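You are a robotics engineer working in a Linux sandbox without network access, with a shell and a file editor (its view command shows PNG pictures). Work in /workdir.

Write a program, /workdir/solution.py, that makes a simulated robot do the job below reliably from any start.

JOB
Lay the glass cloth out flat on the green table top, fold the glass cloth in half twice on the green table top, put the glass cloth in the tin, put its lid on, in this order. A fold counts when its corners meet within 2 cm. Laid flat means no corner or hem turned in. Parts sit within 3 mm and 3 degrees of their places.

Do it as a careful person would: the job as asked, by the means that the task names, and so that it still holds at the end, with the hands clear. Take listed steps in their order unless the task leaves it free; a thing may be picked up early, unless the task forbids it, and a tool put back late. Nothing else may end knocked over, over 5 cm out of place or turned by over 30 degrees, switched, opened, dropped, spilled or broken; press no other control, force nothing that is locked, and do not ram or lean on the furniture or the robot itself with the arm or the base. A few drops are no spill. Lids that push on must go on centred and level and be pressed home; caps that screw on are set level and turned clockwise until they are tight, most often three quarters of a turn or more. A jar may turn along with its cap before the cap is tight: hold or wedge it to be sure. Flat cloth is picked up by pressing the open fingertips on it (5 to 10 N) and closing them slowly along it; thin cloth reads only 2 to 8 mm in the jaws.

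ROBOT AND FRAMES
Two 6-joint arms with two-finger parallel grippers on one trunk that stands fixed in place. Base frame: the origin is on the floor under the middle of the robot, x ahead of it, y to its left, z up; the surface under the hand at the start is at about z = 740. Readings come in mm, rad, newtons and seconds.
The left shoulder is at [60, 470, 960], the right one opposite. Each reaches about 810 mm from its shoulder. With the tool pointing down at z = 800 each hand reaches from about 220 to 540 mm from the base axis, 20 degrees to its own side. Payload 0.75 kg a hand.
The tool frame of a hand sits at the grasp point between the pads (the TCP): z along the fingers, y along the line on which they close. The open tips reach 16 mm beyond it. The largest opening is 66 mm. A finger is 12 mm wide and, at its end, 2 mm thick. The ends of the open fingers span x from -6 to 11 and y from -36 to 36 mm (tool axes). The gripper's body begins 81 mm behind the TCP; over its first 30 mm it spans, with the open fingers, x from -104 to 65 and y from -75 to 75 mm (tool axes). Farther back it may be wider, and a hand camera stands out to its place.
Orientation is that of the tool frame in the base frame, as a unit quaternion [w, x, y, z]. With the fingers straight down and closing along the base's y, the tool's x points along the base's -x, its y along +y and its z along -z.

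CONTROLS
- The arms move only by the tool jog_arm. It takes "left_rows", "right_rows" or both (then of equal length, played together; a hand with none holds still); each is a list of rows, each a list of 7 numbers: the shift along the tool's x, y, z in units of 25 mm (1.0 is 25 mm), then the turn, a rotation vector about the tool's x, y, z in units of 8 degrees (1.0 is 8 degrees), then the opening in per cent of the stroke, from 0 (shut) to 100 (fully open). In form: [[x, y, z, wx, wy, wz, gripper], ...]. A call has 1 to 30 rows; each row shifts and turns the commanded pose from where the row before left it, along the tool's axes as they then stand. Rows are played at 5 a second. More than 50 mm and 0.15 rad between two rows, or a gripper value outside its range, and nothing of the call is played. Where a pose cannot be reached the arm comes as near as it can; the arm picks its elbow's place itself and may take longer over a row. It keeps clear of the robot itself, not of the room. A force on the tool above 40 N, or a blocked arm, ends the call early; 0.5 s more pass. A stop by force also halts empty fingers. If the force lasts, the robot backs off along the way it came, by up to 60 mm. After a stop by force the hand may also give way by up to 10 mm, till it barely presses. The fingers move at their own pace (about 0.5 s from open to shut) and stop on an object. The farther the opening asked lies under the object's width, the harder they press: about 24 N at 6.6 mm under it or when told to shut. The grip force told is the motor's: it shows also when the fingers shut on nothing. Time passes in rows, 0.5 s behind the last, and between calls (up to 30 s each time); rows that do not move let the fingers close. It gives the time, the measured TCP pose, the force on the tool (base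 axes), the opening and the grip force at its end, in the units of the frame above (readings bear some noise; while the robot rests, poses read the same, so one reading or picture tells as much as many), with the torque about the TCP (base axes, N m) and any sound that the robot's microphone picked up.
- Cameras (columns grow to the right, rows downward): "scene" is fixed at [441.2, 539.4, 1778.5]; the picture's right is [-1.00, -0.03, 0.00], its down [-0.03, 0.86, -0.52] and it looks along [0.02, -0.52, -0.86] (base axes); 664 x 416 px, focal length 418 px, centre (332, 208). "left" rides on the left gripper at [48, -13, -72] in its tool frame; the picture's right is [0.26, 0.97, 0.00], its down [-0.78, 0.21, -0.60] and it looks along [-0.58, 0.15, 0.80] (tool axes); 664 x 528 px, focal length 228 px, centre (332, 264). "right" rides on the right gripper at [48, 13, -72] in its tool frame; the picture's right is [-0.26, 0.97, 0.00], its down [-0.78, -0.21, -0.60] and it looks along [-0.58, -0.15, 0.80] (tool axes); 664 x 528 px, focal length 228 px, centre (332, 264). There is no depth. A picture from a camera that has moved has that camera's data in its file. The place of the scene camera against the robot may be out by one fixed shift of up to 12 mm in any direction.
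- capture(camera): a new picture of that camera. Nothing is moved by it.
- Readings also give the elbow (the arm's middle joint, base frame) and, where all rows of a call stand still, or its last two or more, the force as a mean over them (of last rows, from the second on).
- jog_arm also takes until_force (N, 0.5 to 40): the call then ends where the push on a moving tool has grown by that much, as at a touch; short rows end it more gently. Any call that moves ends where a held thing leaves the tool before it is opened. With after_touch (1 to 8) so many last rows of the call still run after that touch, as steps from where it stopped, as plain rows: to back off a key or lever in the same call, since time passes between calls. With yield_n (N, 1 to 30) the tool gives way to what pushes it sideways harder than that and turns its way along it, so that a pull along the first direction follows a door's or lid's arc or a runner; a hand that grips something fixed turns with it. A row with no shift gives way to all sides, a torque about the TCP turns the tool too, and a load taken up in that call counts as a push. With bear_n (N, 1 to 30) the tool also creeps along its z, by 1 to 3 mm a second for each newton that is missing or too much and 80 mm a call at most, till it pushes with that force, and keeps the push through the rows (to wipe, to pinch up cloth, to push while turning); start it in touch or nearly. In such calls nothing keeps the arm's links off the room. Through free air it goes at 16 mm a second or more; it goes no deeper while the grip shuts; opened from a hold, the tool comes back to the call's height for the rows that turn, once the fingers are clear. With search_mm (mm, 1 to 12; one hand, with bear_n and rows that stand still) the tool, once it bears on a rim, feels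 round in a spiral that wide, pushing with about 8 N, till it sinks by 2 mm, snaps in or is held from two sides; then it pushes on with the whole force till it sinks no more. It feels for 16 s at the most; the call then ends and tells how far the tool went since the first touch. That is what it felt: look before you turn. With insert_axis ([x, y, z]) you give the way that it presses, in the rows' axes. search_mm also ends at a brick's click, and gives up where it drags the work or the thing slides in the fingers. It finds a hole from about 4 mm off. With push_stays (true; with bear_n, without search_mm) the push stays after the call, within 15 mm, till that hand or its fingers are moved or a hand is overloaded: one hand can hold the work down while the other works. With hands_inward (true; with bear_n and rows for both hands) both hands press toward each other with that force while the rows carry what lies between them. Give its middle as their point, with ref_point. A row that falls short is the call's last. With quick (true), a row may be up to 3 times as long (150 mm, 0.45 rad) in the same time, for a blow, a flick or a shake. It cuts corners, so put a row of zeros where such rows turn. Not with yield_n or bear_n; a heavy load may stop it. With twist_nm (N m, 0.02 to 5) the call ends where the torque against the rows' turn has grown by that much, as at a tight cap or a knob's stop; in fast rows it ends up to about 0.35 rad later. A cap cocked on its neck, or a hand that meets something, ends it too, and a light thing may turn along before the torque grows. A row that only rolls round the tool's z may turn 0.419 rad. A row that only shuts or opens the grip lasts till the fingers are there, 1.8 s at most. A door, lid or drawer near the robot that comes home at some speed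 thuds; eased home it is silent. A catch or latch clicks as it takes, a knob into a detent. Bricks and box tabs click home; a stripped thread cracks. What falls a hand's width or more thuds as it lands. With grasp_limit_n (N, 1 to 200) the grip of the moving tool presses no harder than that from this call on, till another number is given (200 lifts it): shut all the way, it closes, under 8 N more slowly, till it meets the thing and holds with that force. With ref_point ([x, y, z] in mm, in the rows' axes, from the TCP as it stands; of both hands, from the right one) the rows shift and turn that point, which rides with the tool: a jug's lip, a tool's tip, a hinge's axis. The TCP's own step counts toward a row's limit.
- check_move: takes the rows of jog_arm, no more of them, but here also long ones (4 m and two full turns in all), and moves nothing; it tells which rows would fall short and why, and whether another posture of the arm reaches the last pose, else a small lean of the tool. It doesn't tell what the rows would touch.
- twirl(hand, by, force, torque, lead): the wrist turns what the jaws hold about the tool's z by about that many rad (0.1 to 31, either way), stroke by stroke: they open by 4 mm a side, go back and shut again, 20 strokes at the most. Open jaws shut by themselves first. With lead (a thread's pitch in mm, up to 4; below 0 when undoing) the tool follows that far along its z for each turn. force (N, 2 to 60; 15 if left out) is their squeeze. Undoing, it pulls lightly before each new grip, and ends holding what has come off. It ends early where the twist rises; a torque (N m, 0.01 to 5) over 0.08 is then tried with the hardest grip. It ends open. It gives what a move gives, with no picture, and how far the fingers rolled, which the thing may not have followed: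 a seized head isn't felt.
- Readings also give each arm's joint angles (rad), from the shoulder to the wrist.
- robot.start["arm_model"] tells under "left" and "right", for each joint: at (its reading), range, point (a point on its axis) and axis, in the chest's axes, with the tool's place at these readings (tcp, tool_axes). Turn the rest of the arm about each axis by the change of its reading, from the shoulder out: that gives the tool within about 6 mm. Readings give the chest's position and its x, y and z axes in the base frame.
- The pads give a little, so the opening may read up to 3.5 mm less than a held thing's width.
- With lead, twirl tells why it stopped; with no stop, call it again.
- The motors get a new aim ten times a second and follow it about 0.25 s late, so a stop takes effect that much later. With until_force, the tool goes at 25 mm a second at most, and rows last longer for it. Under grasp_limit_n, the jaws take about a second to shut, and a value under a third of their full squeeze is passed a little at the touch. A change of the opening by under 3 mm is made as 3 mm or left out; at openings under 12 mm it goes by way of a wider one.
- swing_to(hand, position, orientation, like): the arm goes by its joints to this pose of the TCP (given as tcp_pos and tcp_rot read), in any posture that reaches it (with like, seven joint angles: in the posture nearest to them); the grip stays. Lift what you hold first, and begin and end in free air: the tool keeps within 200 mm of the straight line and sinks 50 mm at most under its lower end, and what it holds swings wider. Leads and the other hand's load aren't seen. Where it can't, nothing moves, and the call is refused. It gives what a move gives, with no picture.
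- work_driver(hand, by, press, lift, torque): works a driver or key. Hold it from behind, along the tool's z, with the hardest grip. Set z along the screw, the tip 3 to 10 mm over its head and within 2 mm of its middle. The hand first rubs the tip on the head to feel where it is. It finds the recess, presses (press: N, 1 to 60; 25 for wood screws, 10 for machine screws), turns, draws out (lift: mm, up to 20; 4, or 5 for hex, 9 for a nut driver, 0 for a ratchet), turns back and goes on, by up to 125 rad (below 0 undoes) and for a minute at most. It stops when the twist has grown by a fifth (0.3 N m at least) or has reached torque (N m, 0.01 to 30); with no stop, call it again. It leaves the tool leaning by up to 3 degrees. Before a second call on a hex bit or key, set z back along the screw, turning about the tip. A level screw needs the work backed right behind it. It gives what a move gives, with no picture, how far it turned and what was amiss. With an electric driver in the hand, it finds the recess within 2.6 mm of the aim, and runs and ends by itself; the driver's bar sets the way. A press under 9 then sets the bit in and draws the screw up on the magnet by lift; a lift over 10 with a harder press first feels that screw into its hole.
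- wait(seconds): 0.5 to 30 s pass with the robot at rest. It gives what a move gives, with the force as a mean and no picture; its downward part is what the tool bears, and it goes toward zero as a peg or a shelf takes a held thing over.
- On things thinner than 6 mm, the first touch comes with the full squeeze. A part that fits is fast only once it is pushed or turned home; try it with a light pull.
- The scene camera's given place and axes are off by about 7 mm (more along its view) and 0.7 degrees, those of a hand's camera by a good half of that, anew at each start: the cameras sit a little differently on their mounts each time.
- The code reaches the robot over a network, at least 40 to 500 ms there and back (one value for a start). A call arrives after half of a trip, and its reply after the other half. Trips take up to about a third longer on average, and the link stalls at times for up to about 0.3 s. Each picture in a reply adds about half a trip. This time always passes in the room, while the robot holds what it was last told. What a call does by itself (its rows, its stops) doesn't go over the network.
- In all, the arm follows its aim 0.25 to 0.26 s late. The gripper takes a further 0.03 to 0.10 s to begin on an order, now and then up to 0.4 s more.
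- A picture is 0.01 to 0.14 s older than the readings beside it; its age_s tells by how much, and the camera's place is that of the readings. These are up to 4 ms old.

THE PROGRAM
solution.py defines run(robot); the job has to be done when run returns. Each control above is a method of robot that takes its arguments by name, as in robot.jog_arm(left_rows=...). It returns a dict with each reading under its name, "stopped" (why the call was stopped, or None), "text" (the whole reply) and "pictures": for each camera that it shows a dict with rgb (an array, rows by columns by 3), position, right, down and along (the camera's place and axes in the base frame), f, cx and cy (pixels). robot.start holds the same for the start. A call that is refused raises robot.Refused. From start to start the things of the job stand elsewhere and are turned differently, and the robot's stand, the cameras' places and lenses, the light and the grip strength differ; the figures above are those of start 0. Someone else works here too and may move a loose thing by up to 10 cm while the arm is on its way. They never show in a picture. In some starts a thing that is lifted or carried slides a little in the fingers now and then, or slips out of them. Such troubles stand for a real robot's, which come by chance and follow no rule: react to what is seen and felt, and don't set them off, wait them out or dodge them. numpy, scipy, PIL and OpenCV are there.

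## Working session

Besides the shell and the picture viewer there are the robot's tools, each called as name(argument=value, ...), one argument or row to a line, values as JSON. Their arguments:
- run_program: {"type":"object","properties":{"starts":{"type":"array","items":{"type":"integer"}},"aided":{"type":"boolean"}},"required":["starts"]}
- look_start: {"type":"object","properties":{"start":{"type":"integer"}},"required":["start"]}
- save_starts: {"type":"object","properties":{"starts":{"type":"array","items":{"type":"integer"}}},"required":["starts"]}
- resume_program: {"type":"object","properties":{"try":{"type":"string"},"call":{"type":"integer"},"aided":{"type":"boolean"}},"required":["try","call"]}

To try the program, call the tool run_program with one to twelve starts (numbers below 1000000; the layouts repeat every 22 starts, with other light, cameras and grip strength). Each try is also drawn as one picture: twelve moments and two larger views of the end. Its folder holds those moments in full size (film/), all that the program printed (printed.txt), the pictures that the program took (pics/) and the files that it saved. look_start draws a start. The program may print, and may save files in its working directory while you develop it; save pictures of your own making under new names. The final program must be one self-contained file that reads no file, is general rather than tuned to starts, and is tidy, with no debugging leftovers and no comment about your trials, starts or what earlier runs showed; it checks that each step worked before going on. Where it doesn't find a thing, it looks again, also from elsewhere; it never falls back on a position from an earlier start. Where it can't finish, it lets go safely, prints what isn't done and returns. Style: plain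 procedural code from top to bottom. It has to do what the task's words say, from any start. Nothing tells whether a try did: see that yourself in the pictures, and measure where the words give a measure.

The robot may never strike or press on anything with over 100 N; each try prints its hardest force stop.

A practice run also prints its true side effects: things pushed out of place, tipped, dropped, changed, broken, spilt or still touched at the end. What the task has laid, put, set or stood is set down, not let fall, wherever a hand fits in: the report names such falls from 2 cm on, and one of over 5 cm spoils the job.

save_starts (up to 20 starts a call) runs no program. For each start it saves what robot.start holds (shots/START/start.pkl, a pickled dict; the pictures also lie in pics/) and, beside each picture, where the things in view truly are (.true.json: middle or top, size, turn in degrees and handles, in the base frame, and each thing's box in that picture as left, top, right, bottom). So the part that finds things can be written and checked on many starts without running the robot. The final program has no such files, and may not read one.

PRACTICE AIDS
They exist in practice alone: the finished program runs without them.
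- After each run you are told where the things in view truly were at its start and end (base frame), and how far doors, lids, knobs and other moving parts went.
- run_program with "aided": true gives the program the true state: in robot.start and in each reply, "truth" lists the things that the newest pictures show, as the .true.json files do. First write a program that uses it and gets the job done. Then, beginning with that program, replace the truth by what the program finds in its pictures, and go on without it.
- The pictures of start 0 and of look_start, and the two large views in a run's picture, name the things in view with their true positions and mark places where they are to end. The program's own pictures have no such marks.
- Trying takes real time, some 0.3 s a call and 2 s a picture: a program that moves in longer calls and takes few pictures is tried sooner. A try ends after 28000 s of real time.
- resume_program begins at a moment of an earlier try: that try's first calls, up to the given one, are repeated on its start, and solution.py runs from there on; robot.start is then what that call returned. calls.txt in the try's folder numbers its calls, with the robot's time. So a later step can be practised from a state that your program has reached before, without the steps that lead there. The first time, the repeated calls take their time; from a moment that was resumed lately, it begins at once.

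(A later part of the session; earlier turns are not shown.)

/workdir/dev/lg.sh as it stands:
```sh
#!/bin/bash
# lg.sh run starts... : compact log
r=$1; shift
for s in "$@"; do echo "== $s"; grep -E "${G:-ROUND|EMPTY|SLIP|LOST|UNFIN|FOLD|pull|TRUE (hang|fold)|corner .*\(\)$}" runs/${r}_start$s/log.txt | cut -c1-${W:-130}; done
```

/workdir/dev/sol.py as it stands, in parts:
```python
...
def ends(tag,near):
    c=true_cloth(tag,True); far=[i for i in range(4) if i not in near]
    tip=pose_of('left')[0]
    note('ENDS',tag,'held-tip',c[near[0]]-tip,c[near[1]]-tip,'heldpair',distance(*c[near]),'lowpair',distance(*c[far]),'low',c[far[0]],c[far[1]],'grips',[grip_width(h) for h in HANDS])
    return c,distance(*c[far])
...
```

run_program(
  starts=[0,1,2,3,4,5,7,9,10,13,6,18],
  aided=true,
)

```text
start 0: the program ran to its end; ended at 457 s after 345 calls; force stops 0; side effects: none; picture: runs/042_start0/film.png
truly, at the start (base frame, mm): glass cloth middle [490.0, -174.0, 761.0], its own corners [[417.0, -138.0, 741.0], [398.0, -264.0, 741.0], [547.0, -149.0, 771.0], [539.0, -61.0, 741.0]], 24% lying open; green table top top [570.0, -135.0, 740.0], turned 90.0 degrees; tin top [410.0, -480.0, 744.0], turned -90.0 degrees; tin lid middle [502.0, 192.0, 757.0], turned 142.0 degrees; tin middle [410.0, -480.0, 765.0], turned -90.0 degrees
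truly, at the end (base frame, mm): green table top top [570.0, -135.0, 740.0], turned 90.0 degrees; tin lid middle [410.0, -480.0, 799.0], turned -180.0 degrees; tube sleeve middle [363.0, 429.0, 775.0], turned -90.0 degrees; tube sleeve middle [411.0, 429.0, 775.0], turned -90.0 degrees; tube sleeve middle [363.0, 475.0, 775.0], turned -90.0 degrees; tube sleeve middle [411.0, 475.0, 775.0], turned -90.0 degrees; blue sample tube middle [459.0, 429.0, 785.0], turned -90.0 degrees; tin middle [410.0, -480.0, 765.0], turned -90.0 degrees; tube sleeve middle [363.0, 521.0, 775.0], turned -90.0 degrees; centrifuge tube rack middle [435.0, 475.0, 755.0], turned -90.0 degrees

start 1: the program ran to its end; ended at 629 s after 414 calls; force stops 0; side effects: none; picture: runs/042_start1/film.png
truly, at the start (base frame, mm): glass cloth middle [470.0, -3.0, 761.0], its own corners [[381.0, 41.0, 741.0], [388.0, -84.0, 741.0], [502.0, -14.0, 804.0], [493.0, 113.0, 742.0]], 22% lying open; green table top top [570.0, -35.0, 740.0], turned 90.0 degrees; tin top [410.0, -380.0, 744.0], turned -90.0 degrees; tin lid middle [396.0, 251.0, 757.0], turned 18.0 degrees; tin middle [410.0, -380.0, 765.0], turned -90.0 degrees
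truly, at the end (base frame, mm): glass cloth middle [443.0, -4.0, 746.0], its own corners [[301.0, 112.0, 746.0], [609.0, -26.0, 759.0], [615.0, -35.0, 741.0], [303.0, 110.0, 745.0]], 41% lying open; green table top top [570.0, -35.0, 740.0], turned 90.0 degrees; tin top [410.0, -380.0, 744.0], turned -90.0 degrees; tin lid middle [587.0, 337.0, 757.0], turned 0.0 degrees; tin middle [410.0, -380.0, 765.0], turned -90.0 degrees; tube sleeve middle [363.0, 529.0, 775.0], turned -90.0 degrees; tube sleeve middle [411.0, 529.0, 775.0], turned -90.0 degrees
Not done: folding it twice, putting it in the tin, putting the lid on (debug time limit).

start 2: the program ran to its end; ended at 630 s after 368 calls; force stops 0; side effects: none; picture: runs/042_start2/film.png
truly, at the start (base frame, mm): glass cloth middle [484.0, 13.0, 756.0], its own corners [[417.0, 82.0, 752.0], [364.0, -34.0, 741.0], [557.0, -22.0, 741.0], [584.0, 106.0, 742.0]], 30% lying open; green table top top [570.0, -35.0, 740.0], turned 90.0 degrees; tin top [410.0, -380.0, 744.0], turned -90.0 degrees; tin lid middle [443.0, 275.0, 757.0], turned 82.0 degrees; tin middle [410.0, -380.0, 765.0], turned -90.0 degrees
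truly, at the end (base frame, mm): glass cloth middle [454.0, -5.0, 742.0], its own corners [[264.0, 141.0, 741.0], [608.0, 182.0, 750.0], [642.0, -84.0, 748.0], [304.0, -116.0, 742.0]], 86% lying open; green table top top [570.0, -35.0, 740.0], turned 90.0 degrees; tin top [410.0, -380.0, 744.0], turned -90.0 degrees; tin lid middle [591.0, 358.0, 757.0], turned 99.0 degrees; tin middle [410.0, -380.0, 765.0], turned -90.0 degrees; tube sleeve middle [363.0, 529.0, 775.0], turned -90.0 degrees
Not done: laying the cloth flat, folding it twice, putting it in the tin, putting the lid on (debug time limit).

start 3: the program ran to its end; ended at 656 s after 501 calls; force stops 0; side effects: none; picture: runs/042_start3/film.png
truly, at the start (base frame, mm): glass cloth middle [469.0, -72.0, 761.0], its own corners [[389.0, -28.0, 741.0], [388.0, -174.0, 741.0], [515.0, -68.0, 741.0], [428.0, 49.0, 741.0]], 25% lying open; green table top top [570.0, -35.0, 740.0], turned 90.0 degrees; tin top [410.0, -380.0, 744.0], turned -90.0 degrees; tin lid middle [428.0, 221.0, 757.0], turned 176.0 degrees; tin middle [410.0, -380.0, 765.0], turned -90.0 degrees
truly, at the end (base frame, mm): glass cloth middle [309.0, -19.0, 751.0], its own corners [[304.0, 154.0, 741.0], [308.0, -176.0, 741.0], [301.0, -189.0, 744.0], [301.0, 139.0, 742.0]], 25% lying open; green table top top [570.0, -35.0, 740.0], turned 90.0 degrees; tin top [410.0, -380.0, 744.0], turned -90.0 degrees; tin lid middle [589.0, 339.0, 757.0], turned 180.0 degrees; tin middle [410.0, -380.0, 765.0], turned -90.0 degrees; tube sleeve middle [363.0, 529.0, 775.0], turned -90.0 degrees; tube sleeve middle [411.0, 529.0, 775.0], turned -90.0 degrees
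Not done: folding it twice, putting it in the tin, putting the lid on (debug time limit).

start 4: the program ran to its end; ended at 746 s after 415 calls; force stops 0; side effects: none; picture: runs/042_start4/film.png
truly, at the start (base frame, mm): glass cloth middle [493.0, -51.0, 758.0], its own corners [[419.0, 7.0, 741.0], [373.0, -97.0, 741.0], [569.0, -58.0, 741.0], [543.0, 69.0, 741.0]], 28% lying open; green table top top [570.0, -35.0, 740.0], turned 90.0 degrees; tin top [410.0, -380.0, 744.0], turned -90.0 degrees; tin lid middle [438.0, 262.0, 757.0], turned -104.0 degrees; tin middle [410.0, -380.0, 765.0], turned -90.0 degrees
truly, at the end (base frame, mm): glass cloth middle [534.0, -12.0, 749.0], its own corners [[524.0, 144.0, 741.0], [509.0, -180.0, 741.0], [523.0, -172.0, 741.0], [525.0, 158.0, 741.0]], 28% lying open; green table top top [570.0, -35.0, 740.0], turned 90.0 degrees; tin top [410.0, -380.0, 744.0], turned -90.0 degrees; tin lid middle [589.0, 352.0, 757.0], turned -90.0 degrees; tin middle [410.0, -380.0, 765.0], turned -90.0 degrees; tube sleeve middle [363.0, 529.0, 775.0], turned -90.0 degrees
Not done: folding it twice, putting it in the tin, putting the lid on (debug time limit).

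start 5: the program ran to its end; ended at 630 s after 434 calls; force stops 0; side effects: none; picture: runs/042_start5/film.png
truly, at the start (base frame, mm): glass cloth middle [574.0, 64.0, 758.0], its own corners [[491.0, 125.0, 741.0], [473.0, -9.0, 741.0], [636.0, 42.0, 741.0], [656.0, 188.0, 741.0]], 27% lying open; green table top top [570.0, 65.0, 740.0], turned 90.0 degrees; tin top [410.0, -280.0, 744.0], turned -90.0 degrees; tin lid middle [559.0, 361.0, 757.0], turned 133.0 degrees; tin middle [410.0, -280.0, 765.0], turned -90.0 degrees
truly, at the end (base frame, mm): glass cloth middle [442.0, 24.0, 746.0], its own corners [[479.0, 196.0, 741.0], [549.0, -106.0, 744.0], [546.0, -99.0, 763.0], [471.0, 182.0, 743.0]], 42% lying open; green table top top [570.0, 65.0, 740.0], turned 90.0 degrees; tin top [411.0, -287.0, 744.0], turned -88.0 degrees; tin lid middle [589.0, 441.0, 757.0], turned 180.0 degrees; tin middle [411.0, -287.0, 765.0], turned -88.0 degrees
Not done: folding it twice, putting it in the tin, putting the lid on (debug time limit).

start 7: the program ran to its end; ended at 645 s after 361 calls; force stops 0; side effects: none; picture: runs/042_start7/film.png
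truly, at the start (base frame, mm): glass cloth middle [530.0, 42.0, 759.0], its own corners [[440.0, 112.0, 741.0], [407.0, -23.0, 741.0], [622.0, 29.0, 759.0], [642.0, 150.0, 741.0]], 26% lying open; green table top top [570.0, 65.0, 740.0], turned 90.0 degrees; tin top [410.0, -280.0, 744.0], turned -90.0 degrees; tin lid middle [597.0, 414.0, 757.0], turned -2.0 degrees; tin middle [410.0, -280.0, 765.0], turned -90.0 degrees
truly, at the end (base frame, mm): glass cloth middle [395.0, -17.0, 744.0], its own corners [[579.0, -65.0, 756.0], [314.0, -80.0, 743.0], [248.0, 110.0, 755.0], [540.0, 150.0, 746.0]], 68% lying open; green table top top [570.0, 65.0, 740.0], turned 90.0 degrees; tin top [410.0, -280.0, 744.0], turned -90.0 degrees; tin lid middle [597.0, 414.0, 757.0], turned -2.0 degrees; tin middle [410.0, -280.0, 765.0], turned -90.0 degrees
Not done: laying the cloth flat, folding it twice, putting it in the tin, putting the lid on (debug time limit).

start 9: the program ran to its end; ended at 706 s after 416 calls; force stops 0; side effects: none; picture: runs/042_start9/film.png
truly, at the start (base frame, mm): glass cloth middle [476.0, -150.0, 759.0], its own corners [[386.0, -132.0, 741.0], [399.0, -252.0, 741.0], [546.0, -132.0, 741.0], [444.0, -41.0, 741.0]], 24% lying open; green table top top [570.0, -135.0, 740.0], turned 90.0 degrees; tin top [410.0, -480.0, 744.0], turned -90.0 degrees; tin lid middle [408.0, 161.0, 757.0], turned -57.0 degrees; tin middle [410.0, -480.0, 765.0], turned -90.0 degrees
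truly, at the end (base frame, mm): glass cloth middle [368.0, -23.0, 748.0], its own corners [[290.0, 60.0, 741.0], [320.0, 56.0, 741.0], [297.0, 47.0, 741.0], [323.0, 43.0, 744.0]], 24% lying open; green table top top [570.0, -135.0, 740.0], turned 90.0 degrees; tin top [410.0, -480.0, 744.0], turned -90.0 degrees; tin lid middle [586.0, 246.0, 757.0], turned 1.0 degrees; tube sleeve middle [363.0, 429.0, 775.0], turned -90.0 degrees; tube sleeve middle [411.0, 429.0, 775.0], turned -90.0 degrees; tube sleeve middle [363.0, 475.0, 775.0], turned -90.0 degrees; tube sleeve middle [411.0, 475.0, 775.0], turned -90.0 degrees; blue sample tube middle [459.0, 429.0, 785.0], turned -90.0 degrees; tube sleeve middle [363.0, 521.0, 775.0], turned -90.0 degrees; tin middle [410.0, -480.0, 765.0], turned -90.0 degrees; centrifuge tube rack middle [435.0, 475.0, 755.0], turned -90.0 degrees; red sample tube middle [459.0, 475.0, 785.0], turned -90.0 degrees; tube sleeve middle [411.0, 521.0, 775.0], turned -90.0 degrees
Not done: folding it twice, putting it in the tin, putting the lid on (debug time limit).

start 10: the program ran to its end; ended at 648 s after 428 calls; force stops 0; side effects: none; picture: runs/042_start10/film.png
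truly, at the start (base frame, mm): glass cloth middle [487.0, -16.0, 762.0], its own corners [[416.0, 32.0, 744.0], [393.0, -82.0, 741.0], [547.0, -28.0, 741.0], [526.0, 94.0, 741.0]], 26% lying open; green table top top [570.0, -35.0, 740.0], turned 90.0 degrees; tin top [410.0, -380.0, 744.0], turned -90.0 degrees; tin lid middle [529.0, 247.0, 757.0], turned -1.0 degrees; tin middle [410.0, -380.0, 765.0], turned -90.0 degrees
truly, at the end (base frame, mm): glass cloth middle [402.0, 4.0, 743.0], its own corners [[484.0, -168.0, 741.0], [477.0, -163.0, 756.0], [485.0, 177.0, 753.0], [483.0, 179.0, 744.0]], 50% lying open; green table top top [570.0, -35.0, 740.0], turned 90.0 degrees; tin top [410.0, -380.0, 744.0], turned -90.0 degrees; tin lid middle [597.0, 349.0, 757.0], turned 0.0 degrees; tin middle [410.0, -380.0, 765.0], turned -90.0 degrees; tube sleeve middle [363.0, 529.0, 775.0], turned -90.0 degrees; tube sleeve middle [411.0, 529.0, 775.0], turned -90.0 degrees
Not done: folding it twice, putting it in the tin, putting the lid on (debug time limit).

start 13: the program ran to its end; ended at 631 s after 466 calls; force stops 0; side effects: none; picture: runs/042_start13/film.png
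truly, at the start (base frame, mm): glass cloth middle [418.0, -74.0, 767.0], its own corners [[351.0, -31.0, 741.0], [344.0, -169.0, 741.0], [473.0, -56.0, 813.0], [391.0, 36.0, 741.0]], 21% lying open; green table top top [570.0, -85.0, 740.0], turned 90.0 degrees; tin top [410.0, -430.0, 744.0], turned -90.0 degrees; tin lid middle [461.0, 222.0, 757.0], turned 17.0 degrees; tin middle [410.0, -430.0, 765.0], turned -90.0 degrees
truly, at the end (base frame, mm): glass cloth middle [440.0, -35.0, 742.0], its own corners [[613.0, 144.0, 743.0], [623.0, -200.0, 741.0], [268.0, -218.0, 741.0], [270.0, 136.0, 759.0]], 98% lying open; green table top top [570.0, -85.0, 740.0], turned 90.0 degrees; tin top [410.0, -430.0, 744.0], turned -90.0 degrees; tin lid middle [584.0, 292.0, 757.0], turned -1.0 degrees; tube sleeve middle [363.0, 479.0, 775.0], turned -90.0 degrees; tin middle [410.0, -430.0, 765.0], turned -90.0 degrees; tube sleeve middle [411.0, 479.0, 775.0], turned -90.0 degrees; tube sleeve middle [363.0, 525.0, 775.0], turned -90.0 degrees; blue sample tube middle [459.0, 479.0, 785.0], turned -90.0 degrees; tube sleeve middle [411.0, 525.0, 775.0], turned -90.0 degrees
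Not done: laying the cloth flat, folding it twice, putting it in the tin, putting the lid on (debug time limit).

start 6: the program ran to its end; ended at 651 s after 414 calls; force stops 0; side effects: none; picture: runs/042_start6/film.png
truly, at the start (base frame, mm): glass cloth middle [465.0, -1.0, 764.0], its own corners [[409.0, 48.0, 749.0], [372.0, -93.0, 741.0], [538.0, -2.0, 747.0], [461.0, 72.0, 741.0]], 22% lying open; green table top top [570.0, -35.0, 740.0], turned 90.0 degrees; tin top [410.0, -380.0, 744.0], turned -90.0 degrees; tin lid middle [450.0, 277.0, 757.0], turned -157.0 degrees; tin middle [410.0, -380.0, 765.0], turned -90.0 degrees
truly, at the end (base frame, mm): glass cloth middle [428.0, -62.0, 743.0], its own corners [[620.0, -114.0, 741.0], [359.0, -121.0, 743.0], [241.0, 72.0, 743.0], [586.0, 73.0, 750.0]], 67% lying open; green table top top [570.0, -35.0, 740.0], turned 90.0 degrees; tin top [410.0, -380.0, 744.0], turned -90.0 degrees; tin lid middle [588.0, 333.0, 757.0], turned 179.0 degrees; tin middle [410.0, -380.0, 765.0], turned -90.0 degrees; tube sleeve middle [363.0, 529.0, 775.0], turned -90.0 degrees
Not done: laying the cloth flat, folding it twice, putting it in the tin, putting the lid on (debug time limit).

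start 18: the program ran to its end; ended at 649 s after 443 calls; force stops 0; side effects: none; picture: runs/042_start18/film.png
truly, at the start (base frame, mm): glass cloth middle [486.0, -184.0, 763.0], its own corners [[440.0, -131.0, 741.0], [388.0, -242.0, 741.0], [537.0, -203.0, 795.0], [559.0, -79.0, 741.0]], 20% lying open; green table top top [570.0, -135.0, 740.0], turned 90.0 degrees; tin top [410.0, -480.0, 744.0], turned -90.0 degrees; tin lid middle [549.0, 180.0, 757.0], turned 21.0 degrees; tin middle [410.0, -480.0, 765.0], turned -90.0 degrees; tube sleeve middle [363.0, 429.0, 775.0], turned -90.0 degrees; tube sleeve middle [411.0, 429.0, 775.0], turned -90.0 degrees
truly, at the end (base frame, mm): glass cloth middle [455.0, -122.0, 741.0], its own corners [[648.0, 26.0, 752.0], [299.0, 74.0, 745.0], [263.0, -277.0, 741.0], [615.0, -316.0, 743.0]], 99% lying open; green table top top [570.0, -135.0, 740.0], turned 90.0 degrees; tin top [410.0, -480.0, 744.0], turned -90.0 degrees; tin lid middle [583.0, 238.0, 757.0], turned 1.0 degrees; tube sleeve middle [363.0, 429.0, 775.0], turned -90.0 degrees; tube sleeve middle [411.0, 429.0, 775.0], turned -90.0 degrees; tube sleeve middle [363.0, 475.0, 775.0], turned -90.0 degrees; tube sleeve middle [411.0, 475.0, 775.0], turned -90.0 degrees; blue sample tube middle [459.0, 429.0, 785.0], turned -90.0 degrees; tube sleeve middle [363.0, 521.0, 775.0], turned -90.0 degrees; tin middle [410.0, -480.0, 765.0], turned -90.0 degrees; centrifuge tube rack middle [435.0, 475.0, 755.0], turned -90.0 degrees; red sample tube middle [459.0, 475.0, 785.0], turned -90.0 degrees; tube sleeve middle [411.0, 521.0, 775.0], turned -90.0 degrees
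Not done: laying the cloth flat, folding it twice, putting it in the tin, putting the lid on (debug time limit).
```

```bash
cd /workdir; G='TRIAL|JUDGE|PAIRS (LAID|OPENED|UP|PRESSED|SWEPT|UNPINCHED|PADTAKEN|INTIN|TIN)|SLIP|UNFIN' W=90 dev/lg.sh 042 0 1 2 3 4 5 7 9 10 13 6 18
```

```text
== 0
208.0 JUDGE 1 True 8.5
225.2 JUDGE 1 True 8.2
241.0 JUDGE 1 True 8.2
256.5 JUDGE 1 False 9.5
271.9 JUDGE 1 False 8.2
271.9 TRIAL S wide 0 rel press
327.2 PAIRS LAID (5 5 9 22 22 23)
329.9 PAIRS OPENED (2 10 10 13 13 22)
332.4 PAIRS UP (2 4 5 6 8 9)
340.4 PAIRS PRESSED (3 9 10 13 13 15)
346.4 JUDGE 2 True 15.3
370.4 JUDGE 2 True 14.6
390.0 PAIRS PADTAKEN (3 7 10 11 12 14)
395.2 PAIRS INTIN (2 5 6 7 10 12)
400.7 PAIRS TIN (2 5 6 7 10 12)
== 1
259.9 JUDGE 1 True 28.0
454.2 JUDGE 1 True 22.9
472.2 JUDGE 1 False 22.9
489.3 JUDGE 1 False 21.8
506.2 JUDGE 1 False 21.0
506.2 TRIAL S wide 0 rel unpinch
519.3 JUDGE 1 False 21.0
519.3 TRIAL S wide 1 rel unpinch
532.4 JUDGE 1 False 21.0
532.4 TRIAL S wide 0 rel unpinch
545.5 JUDGE 1 False 21.0
545.5 TRIAL S wide 1 rel unpinch
558.7 JUDGE 1 False 21.0
558.7 TRIAL S wide 0 rel unpinch
571.8 JUDGE 1 False 21.0
571.8 TRIAL S wide 1 rel unpinch
585.1 JUDGE 1 False 21.0
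585.1 TRIAL S wide 0 rel unpinch
598.1 JUDGE 1 False 21.0
598.1 TRIAL S wide 1 rel unpinch
611.4 JUDGE 1 False 21.0
611.4 TRIAL S wide 0 rel unpinch
624.6 UNFINISHED debug time limit
== 2
457.0 JUDGE 1 True 29.1
624.6 UNFINISHED debug time limit
== 3
197.9 JUDGE 1 True 17.3
215.2 JUDGE 1 False 13.2
231.9 JUDGE 1 False 16.3
231.9 TRIAL S wide 1 rel press
263.9 TRIAL S wide False rel press
286.5 TRIAL S wide True rel press
293.5 JUDGE 1 False 28.3
522.2 JUDGE 1 True 4.6
539.6 JUDGE 1 False 4.9
555.0 JUDGE 1 False 4.1
555.0 TRIAL G wide 1 rel sweep
587.8 TRIAL G wide False rel sweep
615.3 TRIAL G wide True rel sweep
638.8 SLIPPED left=([284.5 139.1 885.4] 3.8) right=([285.2 -169.6 890.0] 6.1)
653.2 UNFINISHED debug time limit
== 4
296.4 JUDGE 1 True 14.5
318.7 JUDGE 1 False 15.1
341.2 JUDGE 1 False 14.9
361.9 JUDGE 1 False 15.1
384.6 JUDGE 1 False 15.7
407.4 JUDGE 1 False 16.1
430.1 JUDGE 1 False 16.1
452.9 JUDGE 1 False 16.1
452.9 TRIAL S wide 0 rel sweep
500.9 TRIAL S wide True rel sweep
535.6 TRIAL S wide False rel sweep
545.4 JUDGE 1 False 17.8
568.0 JUDGE 1 False 19.2
568.0 TRIAL S wide 0 rel unpinch
616.3 TRIAL S wide True rel unpinch
660.3 TRIAL S wide False rel unpinch
722.3 SLIPPED left=([509.7 132.2 890.2] 3.1) right=([511.6 -181.1 889.7] 4.2)
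738.9 UNFINISHED debug time limit
== 5
258.5 JUDGE 1 True 24.8
541.3 JUDGE 1 True 21.6
559.3 JUDGE 1 False 20.3
576.2 JUDGE 1 False 20.8
593.1 JUDGE 1 False 21.5
610.1 JUDGE 1 False 20.6
627.2 UNFINISHED debug time limit
== 7
230.5 JUDGE 1 True 10.8
251.2 JUDGE 1 False 10.0
270.7 JUDGE 1 False 10.6
270.7 TRIAL S wide 1 rel unpinch
341.1 PAIRS LAID (4 26 28 28 45 47)
353.6 PAIRS UNPINCHED (12 15 21 27 27 34)
360.5 JUDGE 2 True 34.0
639.6 UNFINISHED debug time limit
== 9
295.5 JUDGE 1 True 23.9
468.7 JUDGE 1 True 7.0
491.6 JUDGE 1 True 7.8
511.1 JUDGE 1 True 7.8
530.4 JUDGE 1 True 7.2
530.4 TRIAL S wide 0 rel press
571.9 TRIAL S wide True rel press
606.9 TRIAL S wide False rel press
674.5 PAIRS LAID (8 11 13 20 22 24)
679.5 PAIRS OPENED (14 16 20 23 25 30)
683.5 PAIRS UP (14 17 22 23 25 32)
693.3 PAIRS PRESSED (14 15 25 26 30 37)
700.4 UNFINISHED debug time limit
== 10
226.9 JUDGE 1 True 14.9
244.9 JUDGE 1 True 14.9
263.5 JUDGE 1 True 15.0
281.8 JUDGE 1 False 15.0
281.8 TRIAL G wide 1 rel sweep
321.2 PAIRS LAID (4 4 21 23 25 26)
324.6 PAIRS OPENED (4 8 19 22 22 25)
328.5 PAIRS SWEPT (4 19 19 23 25 28)
337.3 JUDGE 2 True 28.3
643.8 UNFINISHED debug time limit
== 13
167.1 JUDGE 1 True 11.2
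186.0 JUDGE 1 False 11.2
201.8 JUDGE 1 False 11.4
218.7 JUDGE 1 False 11.2
234.3 JUDGE 1 False 11.2
250.0 JUDGE 1 False 11.2
265.6 JUDGE 1 False 11.2
265.6 TRIAL S wide 0 rel unpinch
298.5 TRIAL S wide True rel unpinch
326.2 TRIAL S wide False rel unpinch
375.7 PAIRS LAID (90 125 249 251 326 351)
384.9 PAIRS UNPINCHED (91 129 250 252 330 358)
393.6 JUDGE 2 False 358.2
517.9 JUDGE 1 False 40.0
627.0 UNFINISHED debug time limit
== 6
159.2 JUDGE 1 True 22.6
177.2 JUDGE 1 False 24.7
647.9 UNFINISHED debug time limit
== 18
645.2 UNFINISHED debug time limit
```

```bash
cd /workdir; cat dev/rounds.py; python3 dev/rounds.py 042 r42a 0.5 12 0 13 4 10 7 9 3 1 2>&1 | tail -3; G='SLIDE|folded\?' W=130 dev/lg.sh 042 0 13 4
```

```text
import sys,glob,cv2,numpy as np
run,out,sc,n=sys.argv[1],sys.argv[2],float(sys.argv[3]),int(sys.argv[4]); rows=[]
for s in sys.argv[5:]:
    s,*k=s.split(':'); k=int(k[0]) if k else 0
    ims=[]
    fs=sorted(glob.glob('/workdir/runs/%s_start%s/d*.png'%(run,s)))
    pick=[]
    for i,f in enumerate(fs):
        if f.endswith('_round.png'): pick.append(fs[i+1] if i+1<len(fs) and fs[i+1].endswith('survey.png') else f)
    for j,f in list(enumerate(pick))[k:k+n]:
        im=cv2.resize(cv2.imread(f)[35:295,35:295],None,fx=sc,fy=sc,interpolation=cv2.INTER_AREA); cv2.putText(im,'%s:%d'%(s,j),(2,12),0,.42,(0,255,255),1); ims.append(im)
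    ims+= [ims[0]*0]*(n-len(ims)); rows.append(np.hstack(ims))
cv2.imwrite('/workdir/view/%s.png'%out,np.vstack(rows))
== 0
208.0 folded? ([358.5 179.7 360.5 179.0] [4.5 0.60 2.33 4.0] [1.31 0.58 1.12 0.77])
208.0 SLIDE [398.8 -84.6] 89.2
225.2 folded? ([342.4 178.3 339.5 177.2] [6.6 -0.31 2.15 1.31] [6.5 0.81 5.6 0.80])
225.2 SLIDE [438.2 -65.6] 29.5
241.0 folded? ([362.5 181.3 327.2 172.9] [12.6 6.2 0.84 1.38] [3.9 1.05 9.1 0.92])
241.0 SLIDE [444.2 -59.3] 21.8
256.5 folded? ([368.6 185.2 321.4 163.1] [13.3 10.5 -0.23 1.36] [4.3 1.57 13.0 1.56])
256.5 SLIDE [449.5 -53.3] 15.7
271.9 folded? ([370.4 187.7 311.3 158.4] [16.2 14.3 -1.34 1.87] [5.9 1.10 16.3 2.03])
346.4 folded? ([181.4 184.4 184.0 183.7] [6.1 5.3 5.5 4.6] [0.63 0.73 2.41 0.77])
350.4 SLIDE [357.0 -7.5] -88.7
370.4 folded? ([184.4 178.8 180.2 178.8] [4.1 3.7 3.1 3.6] [1.08 2.38 1.28 1.13])
== 13
167.1 folded? ([359.1 179.3 357.8 182.5] [2.14 0.56 4.1 8.1] [1.44 1.04 1.70 0.88])
167.1 SLIDE [397.8 -37.2] 88.8
186.0 folded? ([176.9 332.5 177.1 294.0] [0.16 21.0 4.4 1.09] [1.05 8.8 1.34 11.3])
186.0 SLIDE [426.6 -32.9] -24.4
201.8 folded? ([175.2 354.3 184.7 305.8] [-0.07 19.4 12.2 -0.37] [0.82 8.7 0.83 12.3])
201.8 SLIDE [430.2 -34.3] -23.8
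218.7 folded? ([179.3 362.8 173.7 313.5] [-0.01 15.3 15.4 -0.47] [0.96 6.4 1.71 10.6])
218.7 SLIDE [440.8 -31.7] -22.3
234.3 folded? ([186.5 366.6 159.6 312.5] [0.13 13.4 18.4 0.84] [0.81 6.8 2.99 16.4])
234.3 SLIDE [446.2 -34.9] -21.7
250.0 folded? ([188.7 375.2 155.5 295.5] [0.88 20.1 25.0 1.34] [1.34 9.6 5.0 17.3])
250.0 SLIDE [447.9 -32.6] -14.3
265.6 folded? ([190.9 378.1 153.0 284.8] [0.20 24.9 28.3 0.48] [1.31 10.8 5.7 20.1])
393.6 folded? None
517.9 folded? ([360.9 177.5 377.2 193.1] [7.3 -0.73 6.6 19.5] [3.2 1.15 2.04 14.4])
== 4
296.4 folded? ([363.0 175.2 355.2 184.3] [5.0 0.64 5.3 6.4] [3.6 2.12 2.37 1.16])
296.4 SLIDE [398.2 4.8] 87.1
318.7 folded? ([146.5 344.8 192.6 276.3] [0.18 22.4 22.2 1.11] [3.2 9.0 1.02 23.7])
318.7 SLIDE [428.3 -4.2] -26.5
341.2 folded? ([172.0 366.4 183.2 282.3] [0.94 27.0 30.8 1.05] [1.69 13.9 1.30 19.6])
341.2 SLIDE [442.3 -3.5] -25.4
361.9 folded? ([181.1 366.3 168.1 303.9] [0.46 17.1 26.7 0.61] [1.65 11.1 1.04 18.4])
361.9 SLIDE [444.1 -10.3] -28.9
384.6 folded? ([181.2 366.2 162.8 317.7] [0.06 9.7 23.7 0.78] [2.01 8.0 1.65 17.5])
384.6 SLIDE [444.5 -14.6] -29.3
407.4 folded? ([186.9 377.3 146.0 314.4] [1.62 12.2 28.5 0.24] [1.98 7.8 3.6 24.8])
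407.4 SLIDE [448.3 -18.7] -24.6
430.1 folded? ([190.8 389.6 134.8 300.3] [1.75 19.4 35.2 -0.66] [2.42 8.8 5.8 25.2])
430.1 SLIDE [446.7 -16.6] -15.5
452.9 folded? ([193.4 397.4 133.1 289.8] [1.88 26.1 42.1 -1.35] [3.6 11.3 6.5 25.5])
545.4 folded? ([165.3 357.3 126.4 346.5] [6.5 11.2 12.9 -1.74] [3.2 5.5 5.3 3.0])
545.4 SLIDE [430.1 -13.6] -19.5
568.0 folded? ([181.3 367.1 138.8 318.0] [0.84 19.6 16.2 -1.36] [2.60 7.8 5.8 12.6])
```

View /workdir/view/r42a.png

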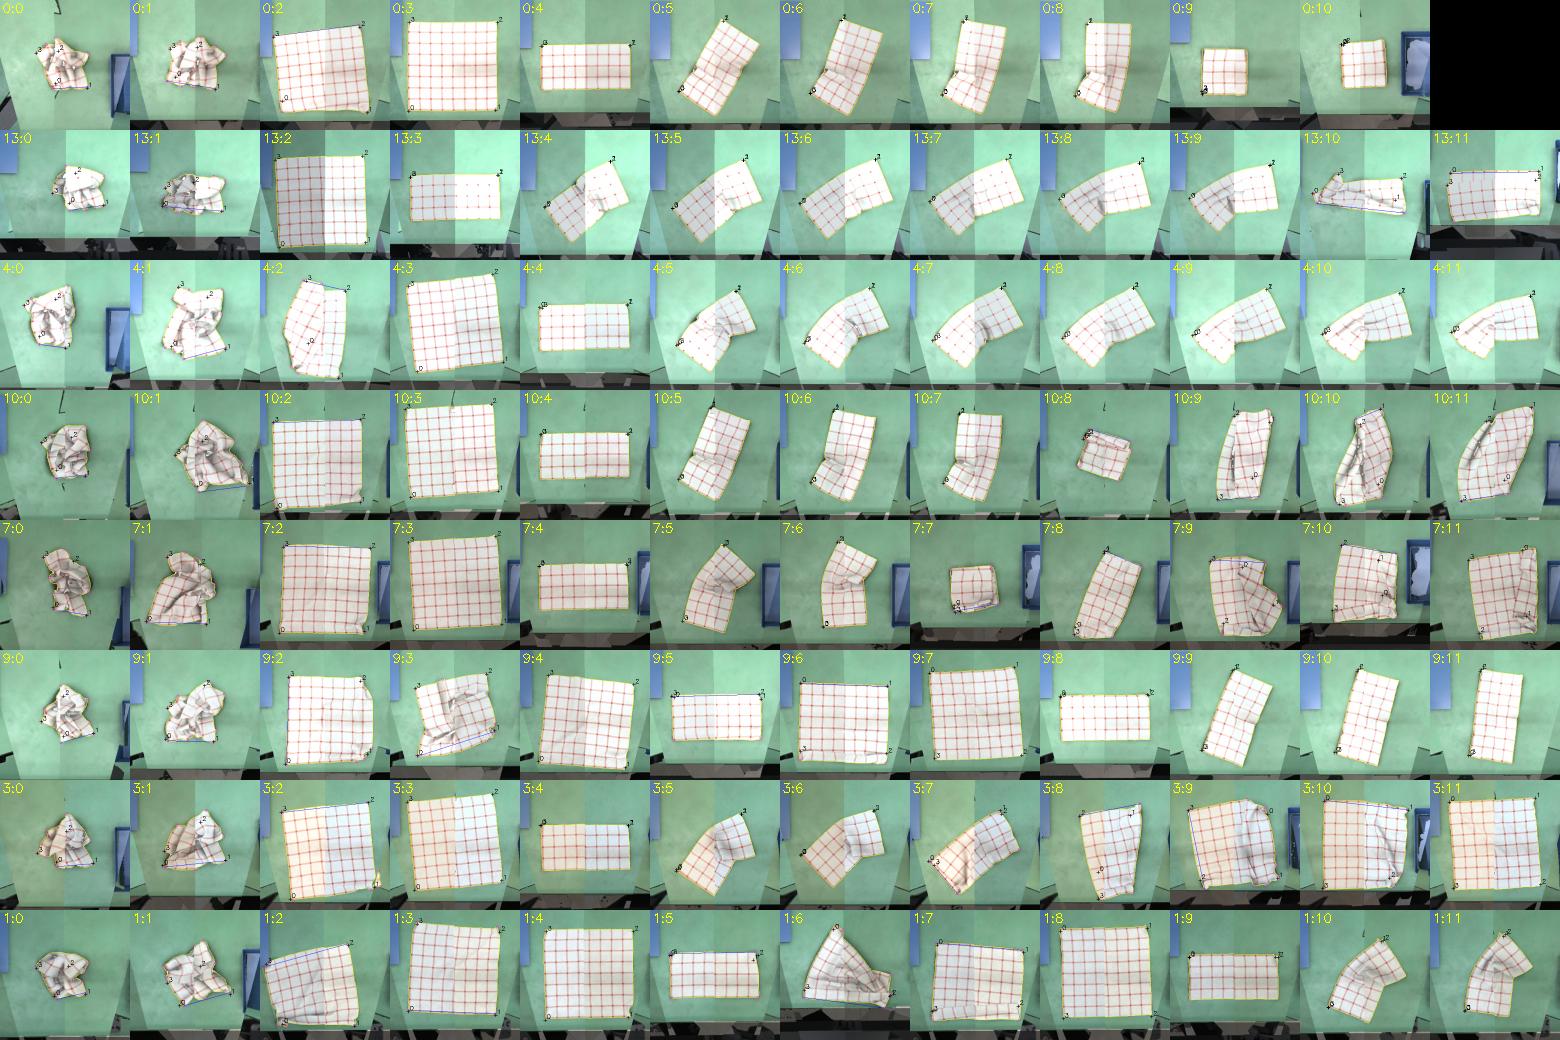

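```bash
cd /workdir; G='TRIAL|ENDS|lower|AIM|EMPTY' W=210 dev/lg.sh 042 0 7 9 10 | sed 's/held-tip//; s/heldpair/hp/; s/lowpair/lp/'
```

```text
== 0
 88.3 EMPTY (right)
271.9 ENDS before  [-122.0 -67.2 -273.9] [-119.0 -68.2 -271.9] hp 3.7 lp 8.2 low [613.0 23.0 741.0] [615.0 23.0 749.0] grips (65.4 66.1)
271.9 TRIAL S wide 0 rel press
296.2 ENDS taken  [-3.7 10.8 -2.91] [-3.7 12.8 3.1] hp 6.3 lp 9.5 low [613.0 23.0 741.0] [616.0 23.0 750.0] grips (4.2 6.8)
298.0 ENDS lifted  [-2.80 11.7 -2.86] [-3.8 12.7 3.1] hp 6.2 lp 9.5 low [613.0 23.0 741.0] [616.0 23.0 750.0] grips (4.2 6.8)
306.7 ENDS out  [-7.9 10.8 -6.0] [-8.9 13.8 -1.04] hp 5.9 lp 22.7 low [287.0 71.0 755.0] [279.0 87.0 741.0] grips (4.2 4.9)
306.7 lower [271.1 -16.3] -3.8 (15.3 14.3)
314.0 ENDS out  [-8.0 11.1 -5.7] [-9.0 13.1 -0.74] hp 5.5 lp 22.7 low [287.0 68.0 755.0] [279.0 84.0 741.0] grips (4.2 4.9)
314.0 lower [271.9 -16.3] -3.5 (11.6 11.0)
321.3 ENDS out  [-7.5 9.8 -5.0] [-8.5 12.8 -0.96] hp 5.1 lp 22.7 low [291.0 70.0 755.0] [283.0 86.0 741.0] grips (3.8 4.9)
321.3 lower [274.7 -16.3] -4.3 (13.7 12.9)
325.4 ENDS near  [-7.5 8.7 -4.1] [-8.5 10.7 0.87] hp 5.5 lp 22.4 low [290.0 70.0 755.0] [283.0 86.0 741.0] grips (3.8 4.9)
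325.4 lower [279.9 -2.98] -2.48 (0.72 -0.17)
327.2 ENDS laid  [-7.5 7.6 -4.9] [-8.5 10.6 -0.89] hp 5.1 lp 22.4 low [290.0 70.0 755.0] [283.0 86.0 741.0] grips (3.8 4.9)
327.2 AIM [291.9 -3.2] -2.48 146.5 ([298.5 66.4 761.9] [297.4 -75.9 760.5])
329.9 ENDS opened  [-16.6 13.6 -10.0] [-17.6 7.6 0.96] hp 12.6 lp 10.2 low [280.0 78.0 747.0] [282.0 86.0 741.0] grips (30.0 29.6)
332.4 ENDS up  [-13.5 8.7 -42.7] [-18.5 8.7 -40.7] hp 5.4 lp 7.7 low [279.0 79.0 742.0] [282.0 86.0 741.0] grips (14.1 13.7)
340.4 ENDS pressed  [-21.8 -31.9 -86.0] [-24.8 -30.9 -86.0] hp 3.2 lp 8.6 low [278.0 78.0 745.0] [281.0 85.0 741.0] grips (14.1 13.7)
449.5 lowered [0.49 0.17 4.7] -0.18
== 7
 42.0 EMPTY (left)
270.7 ENDS before  [-169.7 -97.5 -256.4] [-168.7 -97.5 -254.4] hp 2.24 lp 10.6 low [623.0 50.0 743.0] [623.0 57.0 751.0] grips (65.7 65.7)
270.7 TRIAL S wide 1 rel unpinch
298.3 ENDS taken  [-3.4 20.6 0.93] [-5.4 20.6 2.93] hp 2.83 lp 10.7 low [621.0 54.0 743.0] [620.0 61.0 751.0] grips (11.2 4.0)
301.7 ENDS lifted  [0.44 21.2 3.4] [-4.6 21.2 4.4] hp 5.1 lp 10.7 low [621.0 54.0 743.0] [620.0 61.0 751.0] grips (10.9 4.0)
312.2 ENDS out  [-0.68 12.4 -5.0] [-0.68 16.4 -4.0] hp 4.1 lp 27.7 low [290.0 87.0 745.0] [305.0 110.0 741.0] grips (3.6 4.0)
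312.2 lower [288.5 18.1] 2.36 (0.04 -11.2)
321.8 ENDS out  [-0.56 12.0 -5.5] [-0.56 16.0 -3.5] hp 4.5 lp 26.7 low [288.0 80.0 745.0] [301.0 103.0 741.0] grips (3.6 4.0)
321.8 lower [287.6 18.1] 4.4 (-7.3 -17.9)
331.1 ENDS out  [0.08 10.9 -5.3] [0.08 14.9 -3.3] hp 4.5 lp 25.9 low [294.0 81.0 745.0] [307.0 103.0 741.0] grips (3.6 4.0)
331.1 lower [292.5 18.1] 3.6 (-6.4 -16.8)
337.2 ENDS near  [-1.05 12.1 -4.5] [-2.05 16.1 -3.5] hp 4.2 lp 26.6 low [293.0 81.0 746.0] [307.0 103.0 741.0] grips (3.6 4.0)
337.2 lower [299.6 6.6] 4.8 (35.5 0.61)
341.1 ENDS laid  [-1.97 12.0 -4.5] [-2.97 16.0 -3.5] hp 4.2 lp 26.0 low [284.0 84.0 746.0] [295.0 107.0 741.0] grips (3.6 4.0)
341.1 AIM [325.5 26.8] 4.8 137.6 ([323.0 97.0 755.5] [335.2 -38.2 761.0])
353.6 ENDS unpinched  [18.1 -28.9 -75.5] [-8.9 -30.9 -77.5] hp 27.1 lp 27.3 low [278.0 86.0 741.0] [291.0 110.0 741.0] grips (56.4 56.1)
393.1 EMPTY (right)
473.2 EMPTY (left)
489.2 EMPTY (left)
== 9
 63.0 EMPTY (right)
123.0 EMPTY (right)
321.6 EMPTY (right)
530.4 ENDS before  [-159.7 -78.3 -271.6] [-158.7 -84.3 -274.6] hp 6.8 lp 7.2 low [625.0 10.0 745.0] [631.0 6.0 745.0] grips (66.0 66.0)
530.4 TRIAL S wide 0 rel press
560.4 ENDS taken  [-0.32 19.4 3.5] [-16.3 11.4 -6.5] hp 20.5 lp 15.4 low [615.0 15.0 744.0] [628.0 7.0 746.0] grips (2.90 2.90)
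564.0 ENDS lifted  [0.41 19.2 3.9] [-48.6 -7.8 -58.1] hp 83.5 lp 15.4 low [613.0 16.0 744.0] [626.0 8.0 746.0] grips (2.90 2.90)
571.9 ENDS putback  [-20.5 -12.5 -79.3] [-34.5 -25.5 -84.3] hp 19.7 lp 14.6 low [608.0 15.0 744.0] [620.0 7.0 746.0] grips (42.0 42.0)
571.9 TRIAL S wide True rel press
595.4 ENDS taken  [1.45 18.8 -3.9] [-16.5 1.82 -6.9] hp 24.9 lp 15.4 low [597.0 23.0 744.0] [610.0 15.0 746.0] grips (3.8 7.4)
598.8 ENDS lifted  [1.74 19.5 -3.5] [-11.3 -1.55 -15.5] hp 27.5 lp 15.4 low [597.0 23.0 744.0] [610.0 15.0 746.0] grips (3.8 7.4)
606.9 ENDS putback  [-31.4 -19.1 -84.3] [-44.4 -32.1 -85.3] hp 18.4 lp 15.4 low [597.0 23.0 744.0] [610.0 15.0 746.0] grips (42.0 42.5)
606.9 TRIAL S wide False rel press
628.8 ENDS taken  [-3.6 24.2 -5.8] [-12.6 11.2 -6.8] hp 15.8 lp 15.6 low [597.0 23.0 743.0] [610.0 15.0 746.0] grips (5.0 10.1)
632.2 ENDS lifted  [-3.9 23.3 -9.2] [-2.89 7.3 -20.2] hp 19.4 lp 16.4 low [596.0 23.0 743.0] [610.0 15.0 746.0] grips (4.8 9.6)
643.1 ENDS out  [-4.7 21.0 -14.1] [-3.7 7.0 -21.1] hp 15.7 lp 20.2 low [327.0 50.0 744.0] [307.0 49.0 741.0] grips (4.8 8.9)
643.1 lower [294.8 -45.7] -3.6 (11.8 22.7)
653.6 ENDS out  [-1.72 19.4 -16.4] [-3.7 6.4 -20.4] hp 13.7 lp 20.6 low [322.0 48.0 744.0] [302.0 44.0 741.0] grips (4.8 8.9)
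653.6 lower [290.1 -45.7] -3.3 (8.7 18.9)
664.3 ENDS out  [-1.08 18.8 -17.9] [-4.1 6.8 -20.9] hp 12.7 lp 23.5 low [327.0 56.0 744.0] [306.0 46.0 741.0] grips (5.0 9.1)
664.3 lower [291.8 -45.7] -5.7 (17.0 25.1)
670.6 ENDS near  [0.42 19.5 -17.8] [0.42 6.5 -21.8] hp 13.6 lp 22.0 low [325.0 56.0 743.0] [305.0 47.0 741.0] grips (4.8 9.1)
670.6 lower [297.5 -24.7] -1.48 (-9.0 7.5)
674.5 ENDS laid  [-0.37 18.8 -18.4] [1.63 5.8 -21.4] hp 13.5 lp 24.2 low [319.0 56.0 741.0] [297.0 46.0 741.0] grips (4.8 9.1)
674.5 AIM [309.5 -25.7] -1.48 134.7 ([315.4 39.2 765.4] [312.0 -90.2 763.2])
679.5 ENDS opened  [-13.1 23.8 -15.9] [8.9 3.8 -11.9] hp 30.0 lp 22.9 low [320.0 56.0 742.0] [299.0 47.0 741.0] grips (30.0 30.0)
683.5 ENDS up  [-10.5 21.1 -43.5] [13.5 0.09 -39.5] hp 32.1 lp 22.9 low [320.0 56.0 742.0] [299.0 47.0 741.0] grips (13.9 13.9)
693.3 ENDS pressed  [-17.6 -25.7 -85.5] [15.4 -42.7 -82.5] hp 37.2 lp 24.7 low [320.0 56.0 741.0] [297.0 47.0 741.0] grips (13.9 13.9)
== 10
281.8 ENDS before  [-110.4 -58.9 -261.2] [-109.4 -59.9 -258.2] hp 3.3 lp 15.0 low [618.0 62.0 741.0] [613.0 64.0 755.0] grips (65.9 65.9)
281.8 TRIAL G wide 1 rel sweep
308.3 ENDS taken  [11.1 25.0 3.4] [6.1 23.0 0.40] hp 6.2 lp 14.9 low [617.0 56.0 741.0] [612.0 57.0 755.0] grips (4.8 6.7)
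310.6 ENDS lifted  [11.3 24.3 1.33] [7.3 23.3 0.33] hp 4.2 lp 14.9 low [617.0 56.0 741.0] [612.0 57.0 755.0] grips (4.8 6.7)
313.6 ENDS out  [0.35 22.5 -1.48] [-2.65 22.5 -1.48] hp 3.0 lp 15.3 low [503.0 81.0 741.0] [497.0 82.0 755.0] grips (4.4 6.3)
313.6 lower [492.0 24.5] -8.8 (31.5 31.5)
318.6 ENDS near  [3.0 20.0 0.57] [0.00 21.0 0.57] hp 3.2 lp 14.1 low [497.0 82.0 741.0] [492.0 84.0 754.0] grips (4.8 6.3)
318.6 lower [485.6 -7.0] -4.5 (2.11 -17.3)
321.2 ENDS laid  [1.94 20.0 0.32] [-2.06 20.0 0.32] hp 4.0 lp 3.7 low [505.0 74.0 740.0] [503.0 77.0 741.0] grips (4.8 6.3)
321.2 AIM [495.6 -0.23] -4.5 143.3 ([494.1 74.0 750.7] [485.5 -70.9 758.9])
324.6 ENDS opened  [-20.8 16.2 -5.5] [-22.8 16.2 2.46] hp 8.2 lp 3.7 low [491.0 70.0 740.0] [489.0 73.0 741.0] grips (50.3 50.0)
328.5 ENDS swept  [-36.6 -24.3 -56.1] [-21.6 -31.3 -47.1] hp 18.8 lp 4.1 low [539.0 63.0 741.0] [539.0 67.0 742.0] grips (50.3 50.0)
```

```bash
cd /workdir; cat dev/cp.py; ls runs/042_start7/ | grep -E "lower|round" | head -20; python3 - <<'EOF'
import cv2,glob,numpy as np
rows=[]
for s in (0,7,9,10):
    fs=sorted(glob.glob(f'/workdir/runs/042_start{s}/d*lower.png'))[:4]
    ims=[cv2.imread(f) for f in fs]; ims+=[ims[0]*0]*(4-len(ims)); rows.append(np.hstack(ims))
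cv2.imwrite('/workdir/view/low.png',np.vstack(rows))
EOF
```

```text
# cp.py out cols scale run:start:time+cam[:...]  first picture of that camera at or after the time
import sys; sys.path.insert(0,'/workdir/dev')
import dl,cv2,numpy as np
ims=[]; sc=float(sys.argv[3])
for a in sys.argv[4:]:
    run,s,*ts=a.split(':'); caps=dl.load('/workdir/runs/%s_start%s'%(run,s))
    for t in ts:
        h={'l':'left','r':'right','s':'scene'}[t[-1]]
        c=[c for c in caps if c['cam']==h and c['read']['time']>=float(t[:-1])-.06][0]; im=c['pic']['rgb']
        im=cv2.resize(im[30:300,200:540],(664,528),interpolation=cv2.INTER_CUBIC) if h=='scene' else im
        im=cv2.resize(im,None,fx=sc,fy=sc,interpolation=cv2.INTER_AREA)
        cv2.putText(im,'%s %.0f%s'%(s,c['read']['time'],h[0]),(2,12),0,.45,(255,255,0),1); ims.append(im)
dl.grid(ims,int(sys.argv[2]),sys.argv[1])
d001_round.png
d005_round.png
d009_round.png
d013_round.png
d016_round.png
d017_round.png
d018_round.png
d021_lower.png
d022_lower.png
d023_lower.png
d024_lower.png
d025_round.png
d030_round.png
d036_round.png
d040_round.png
d044_round.png
```

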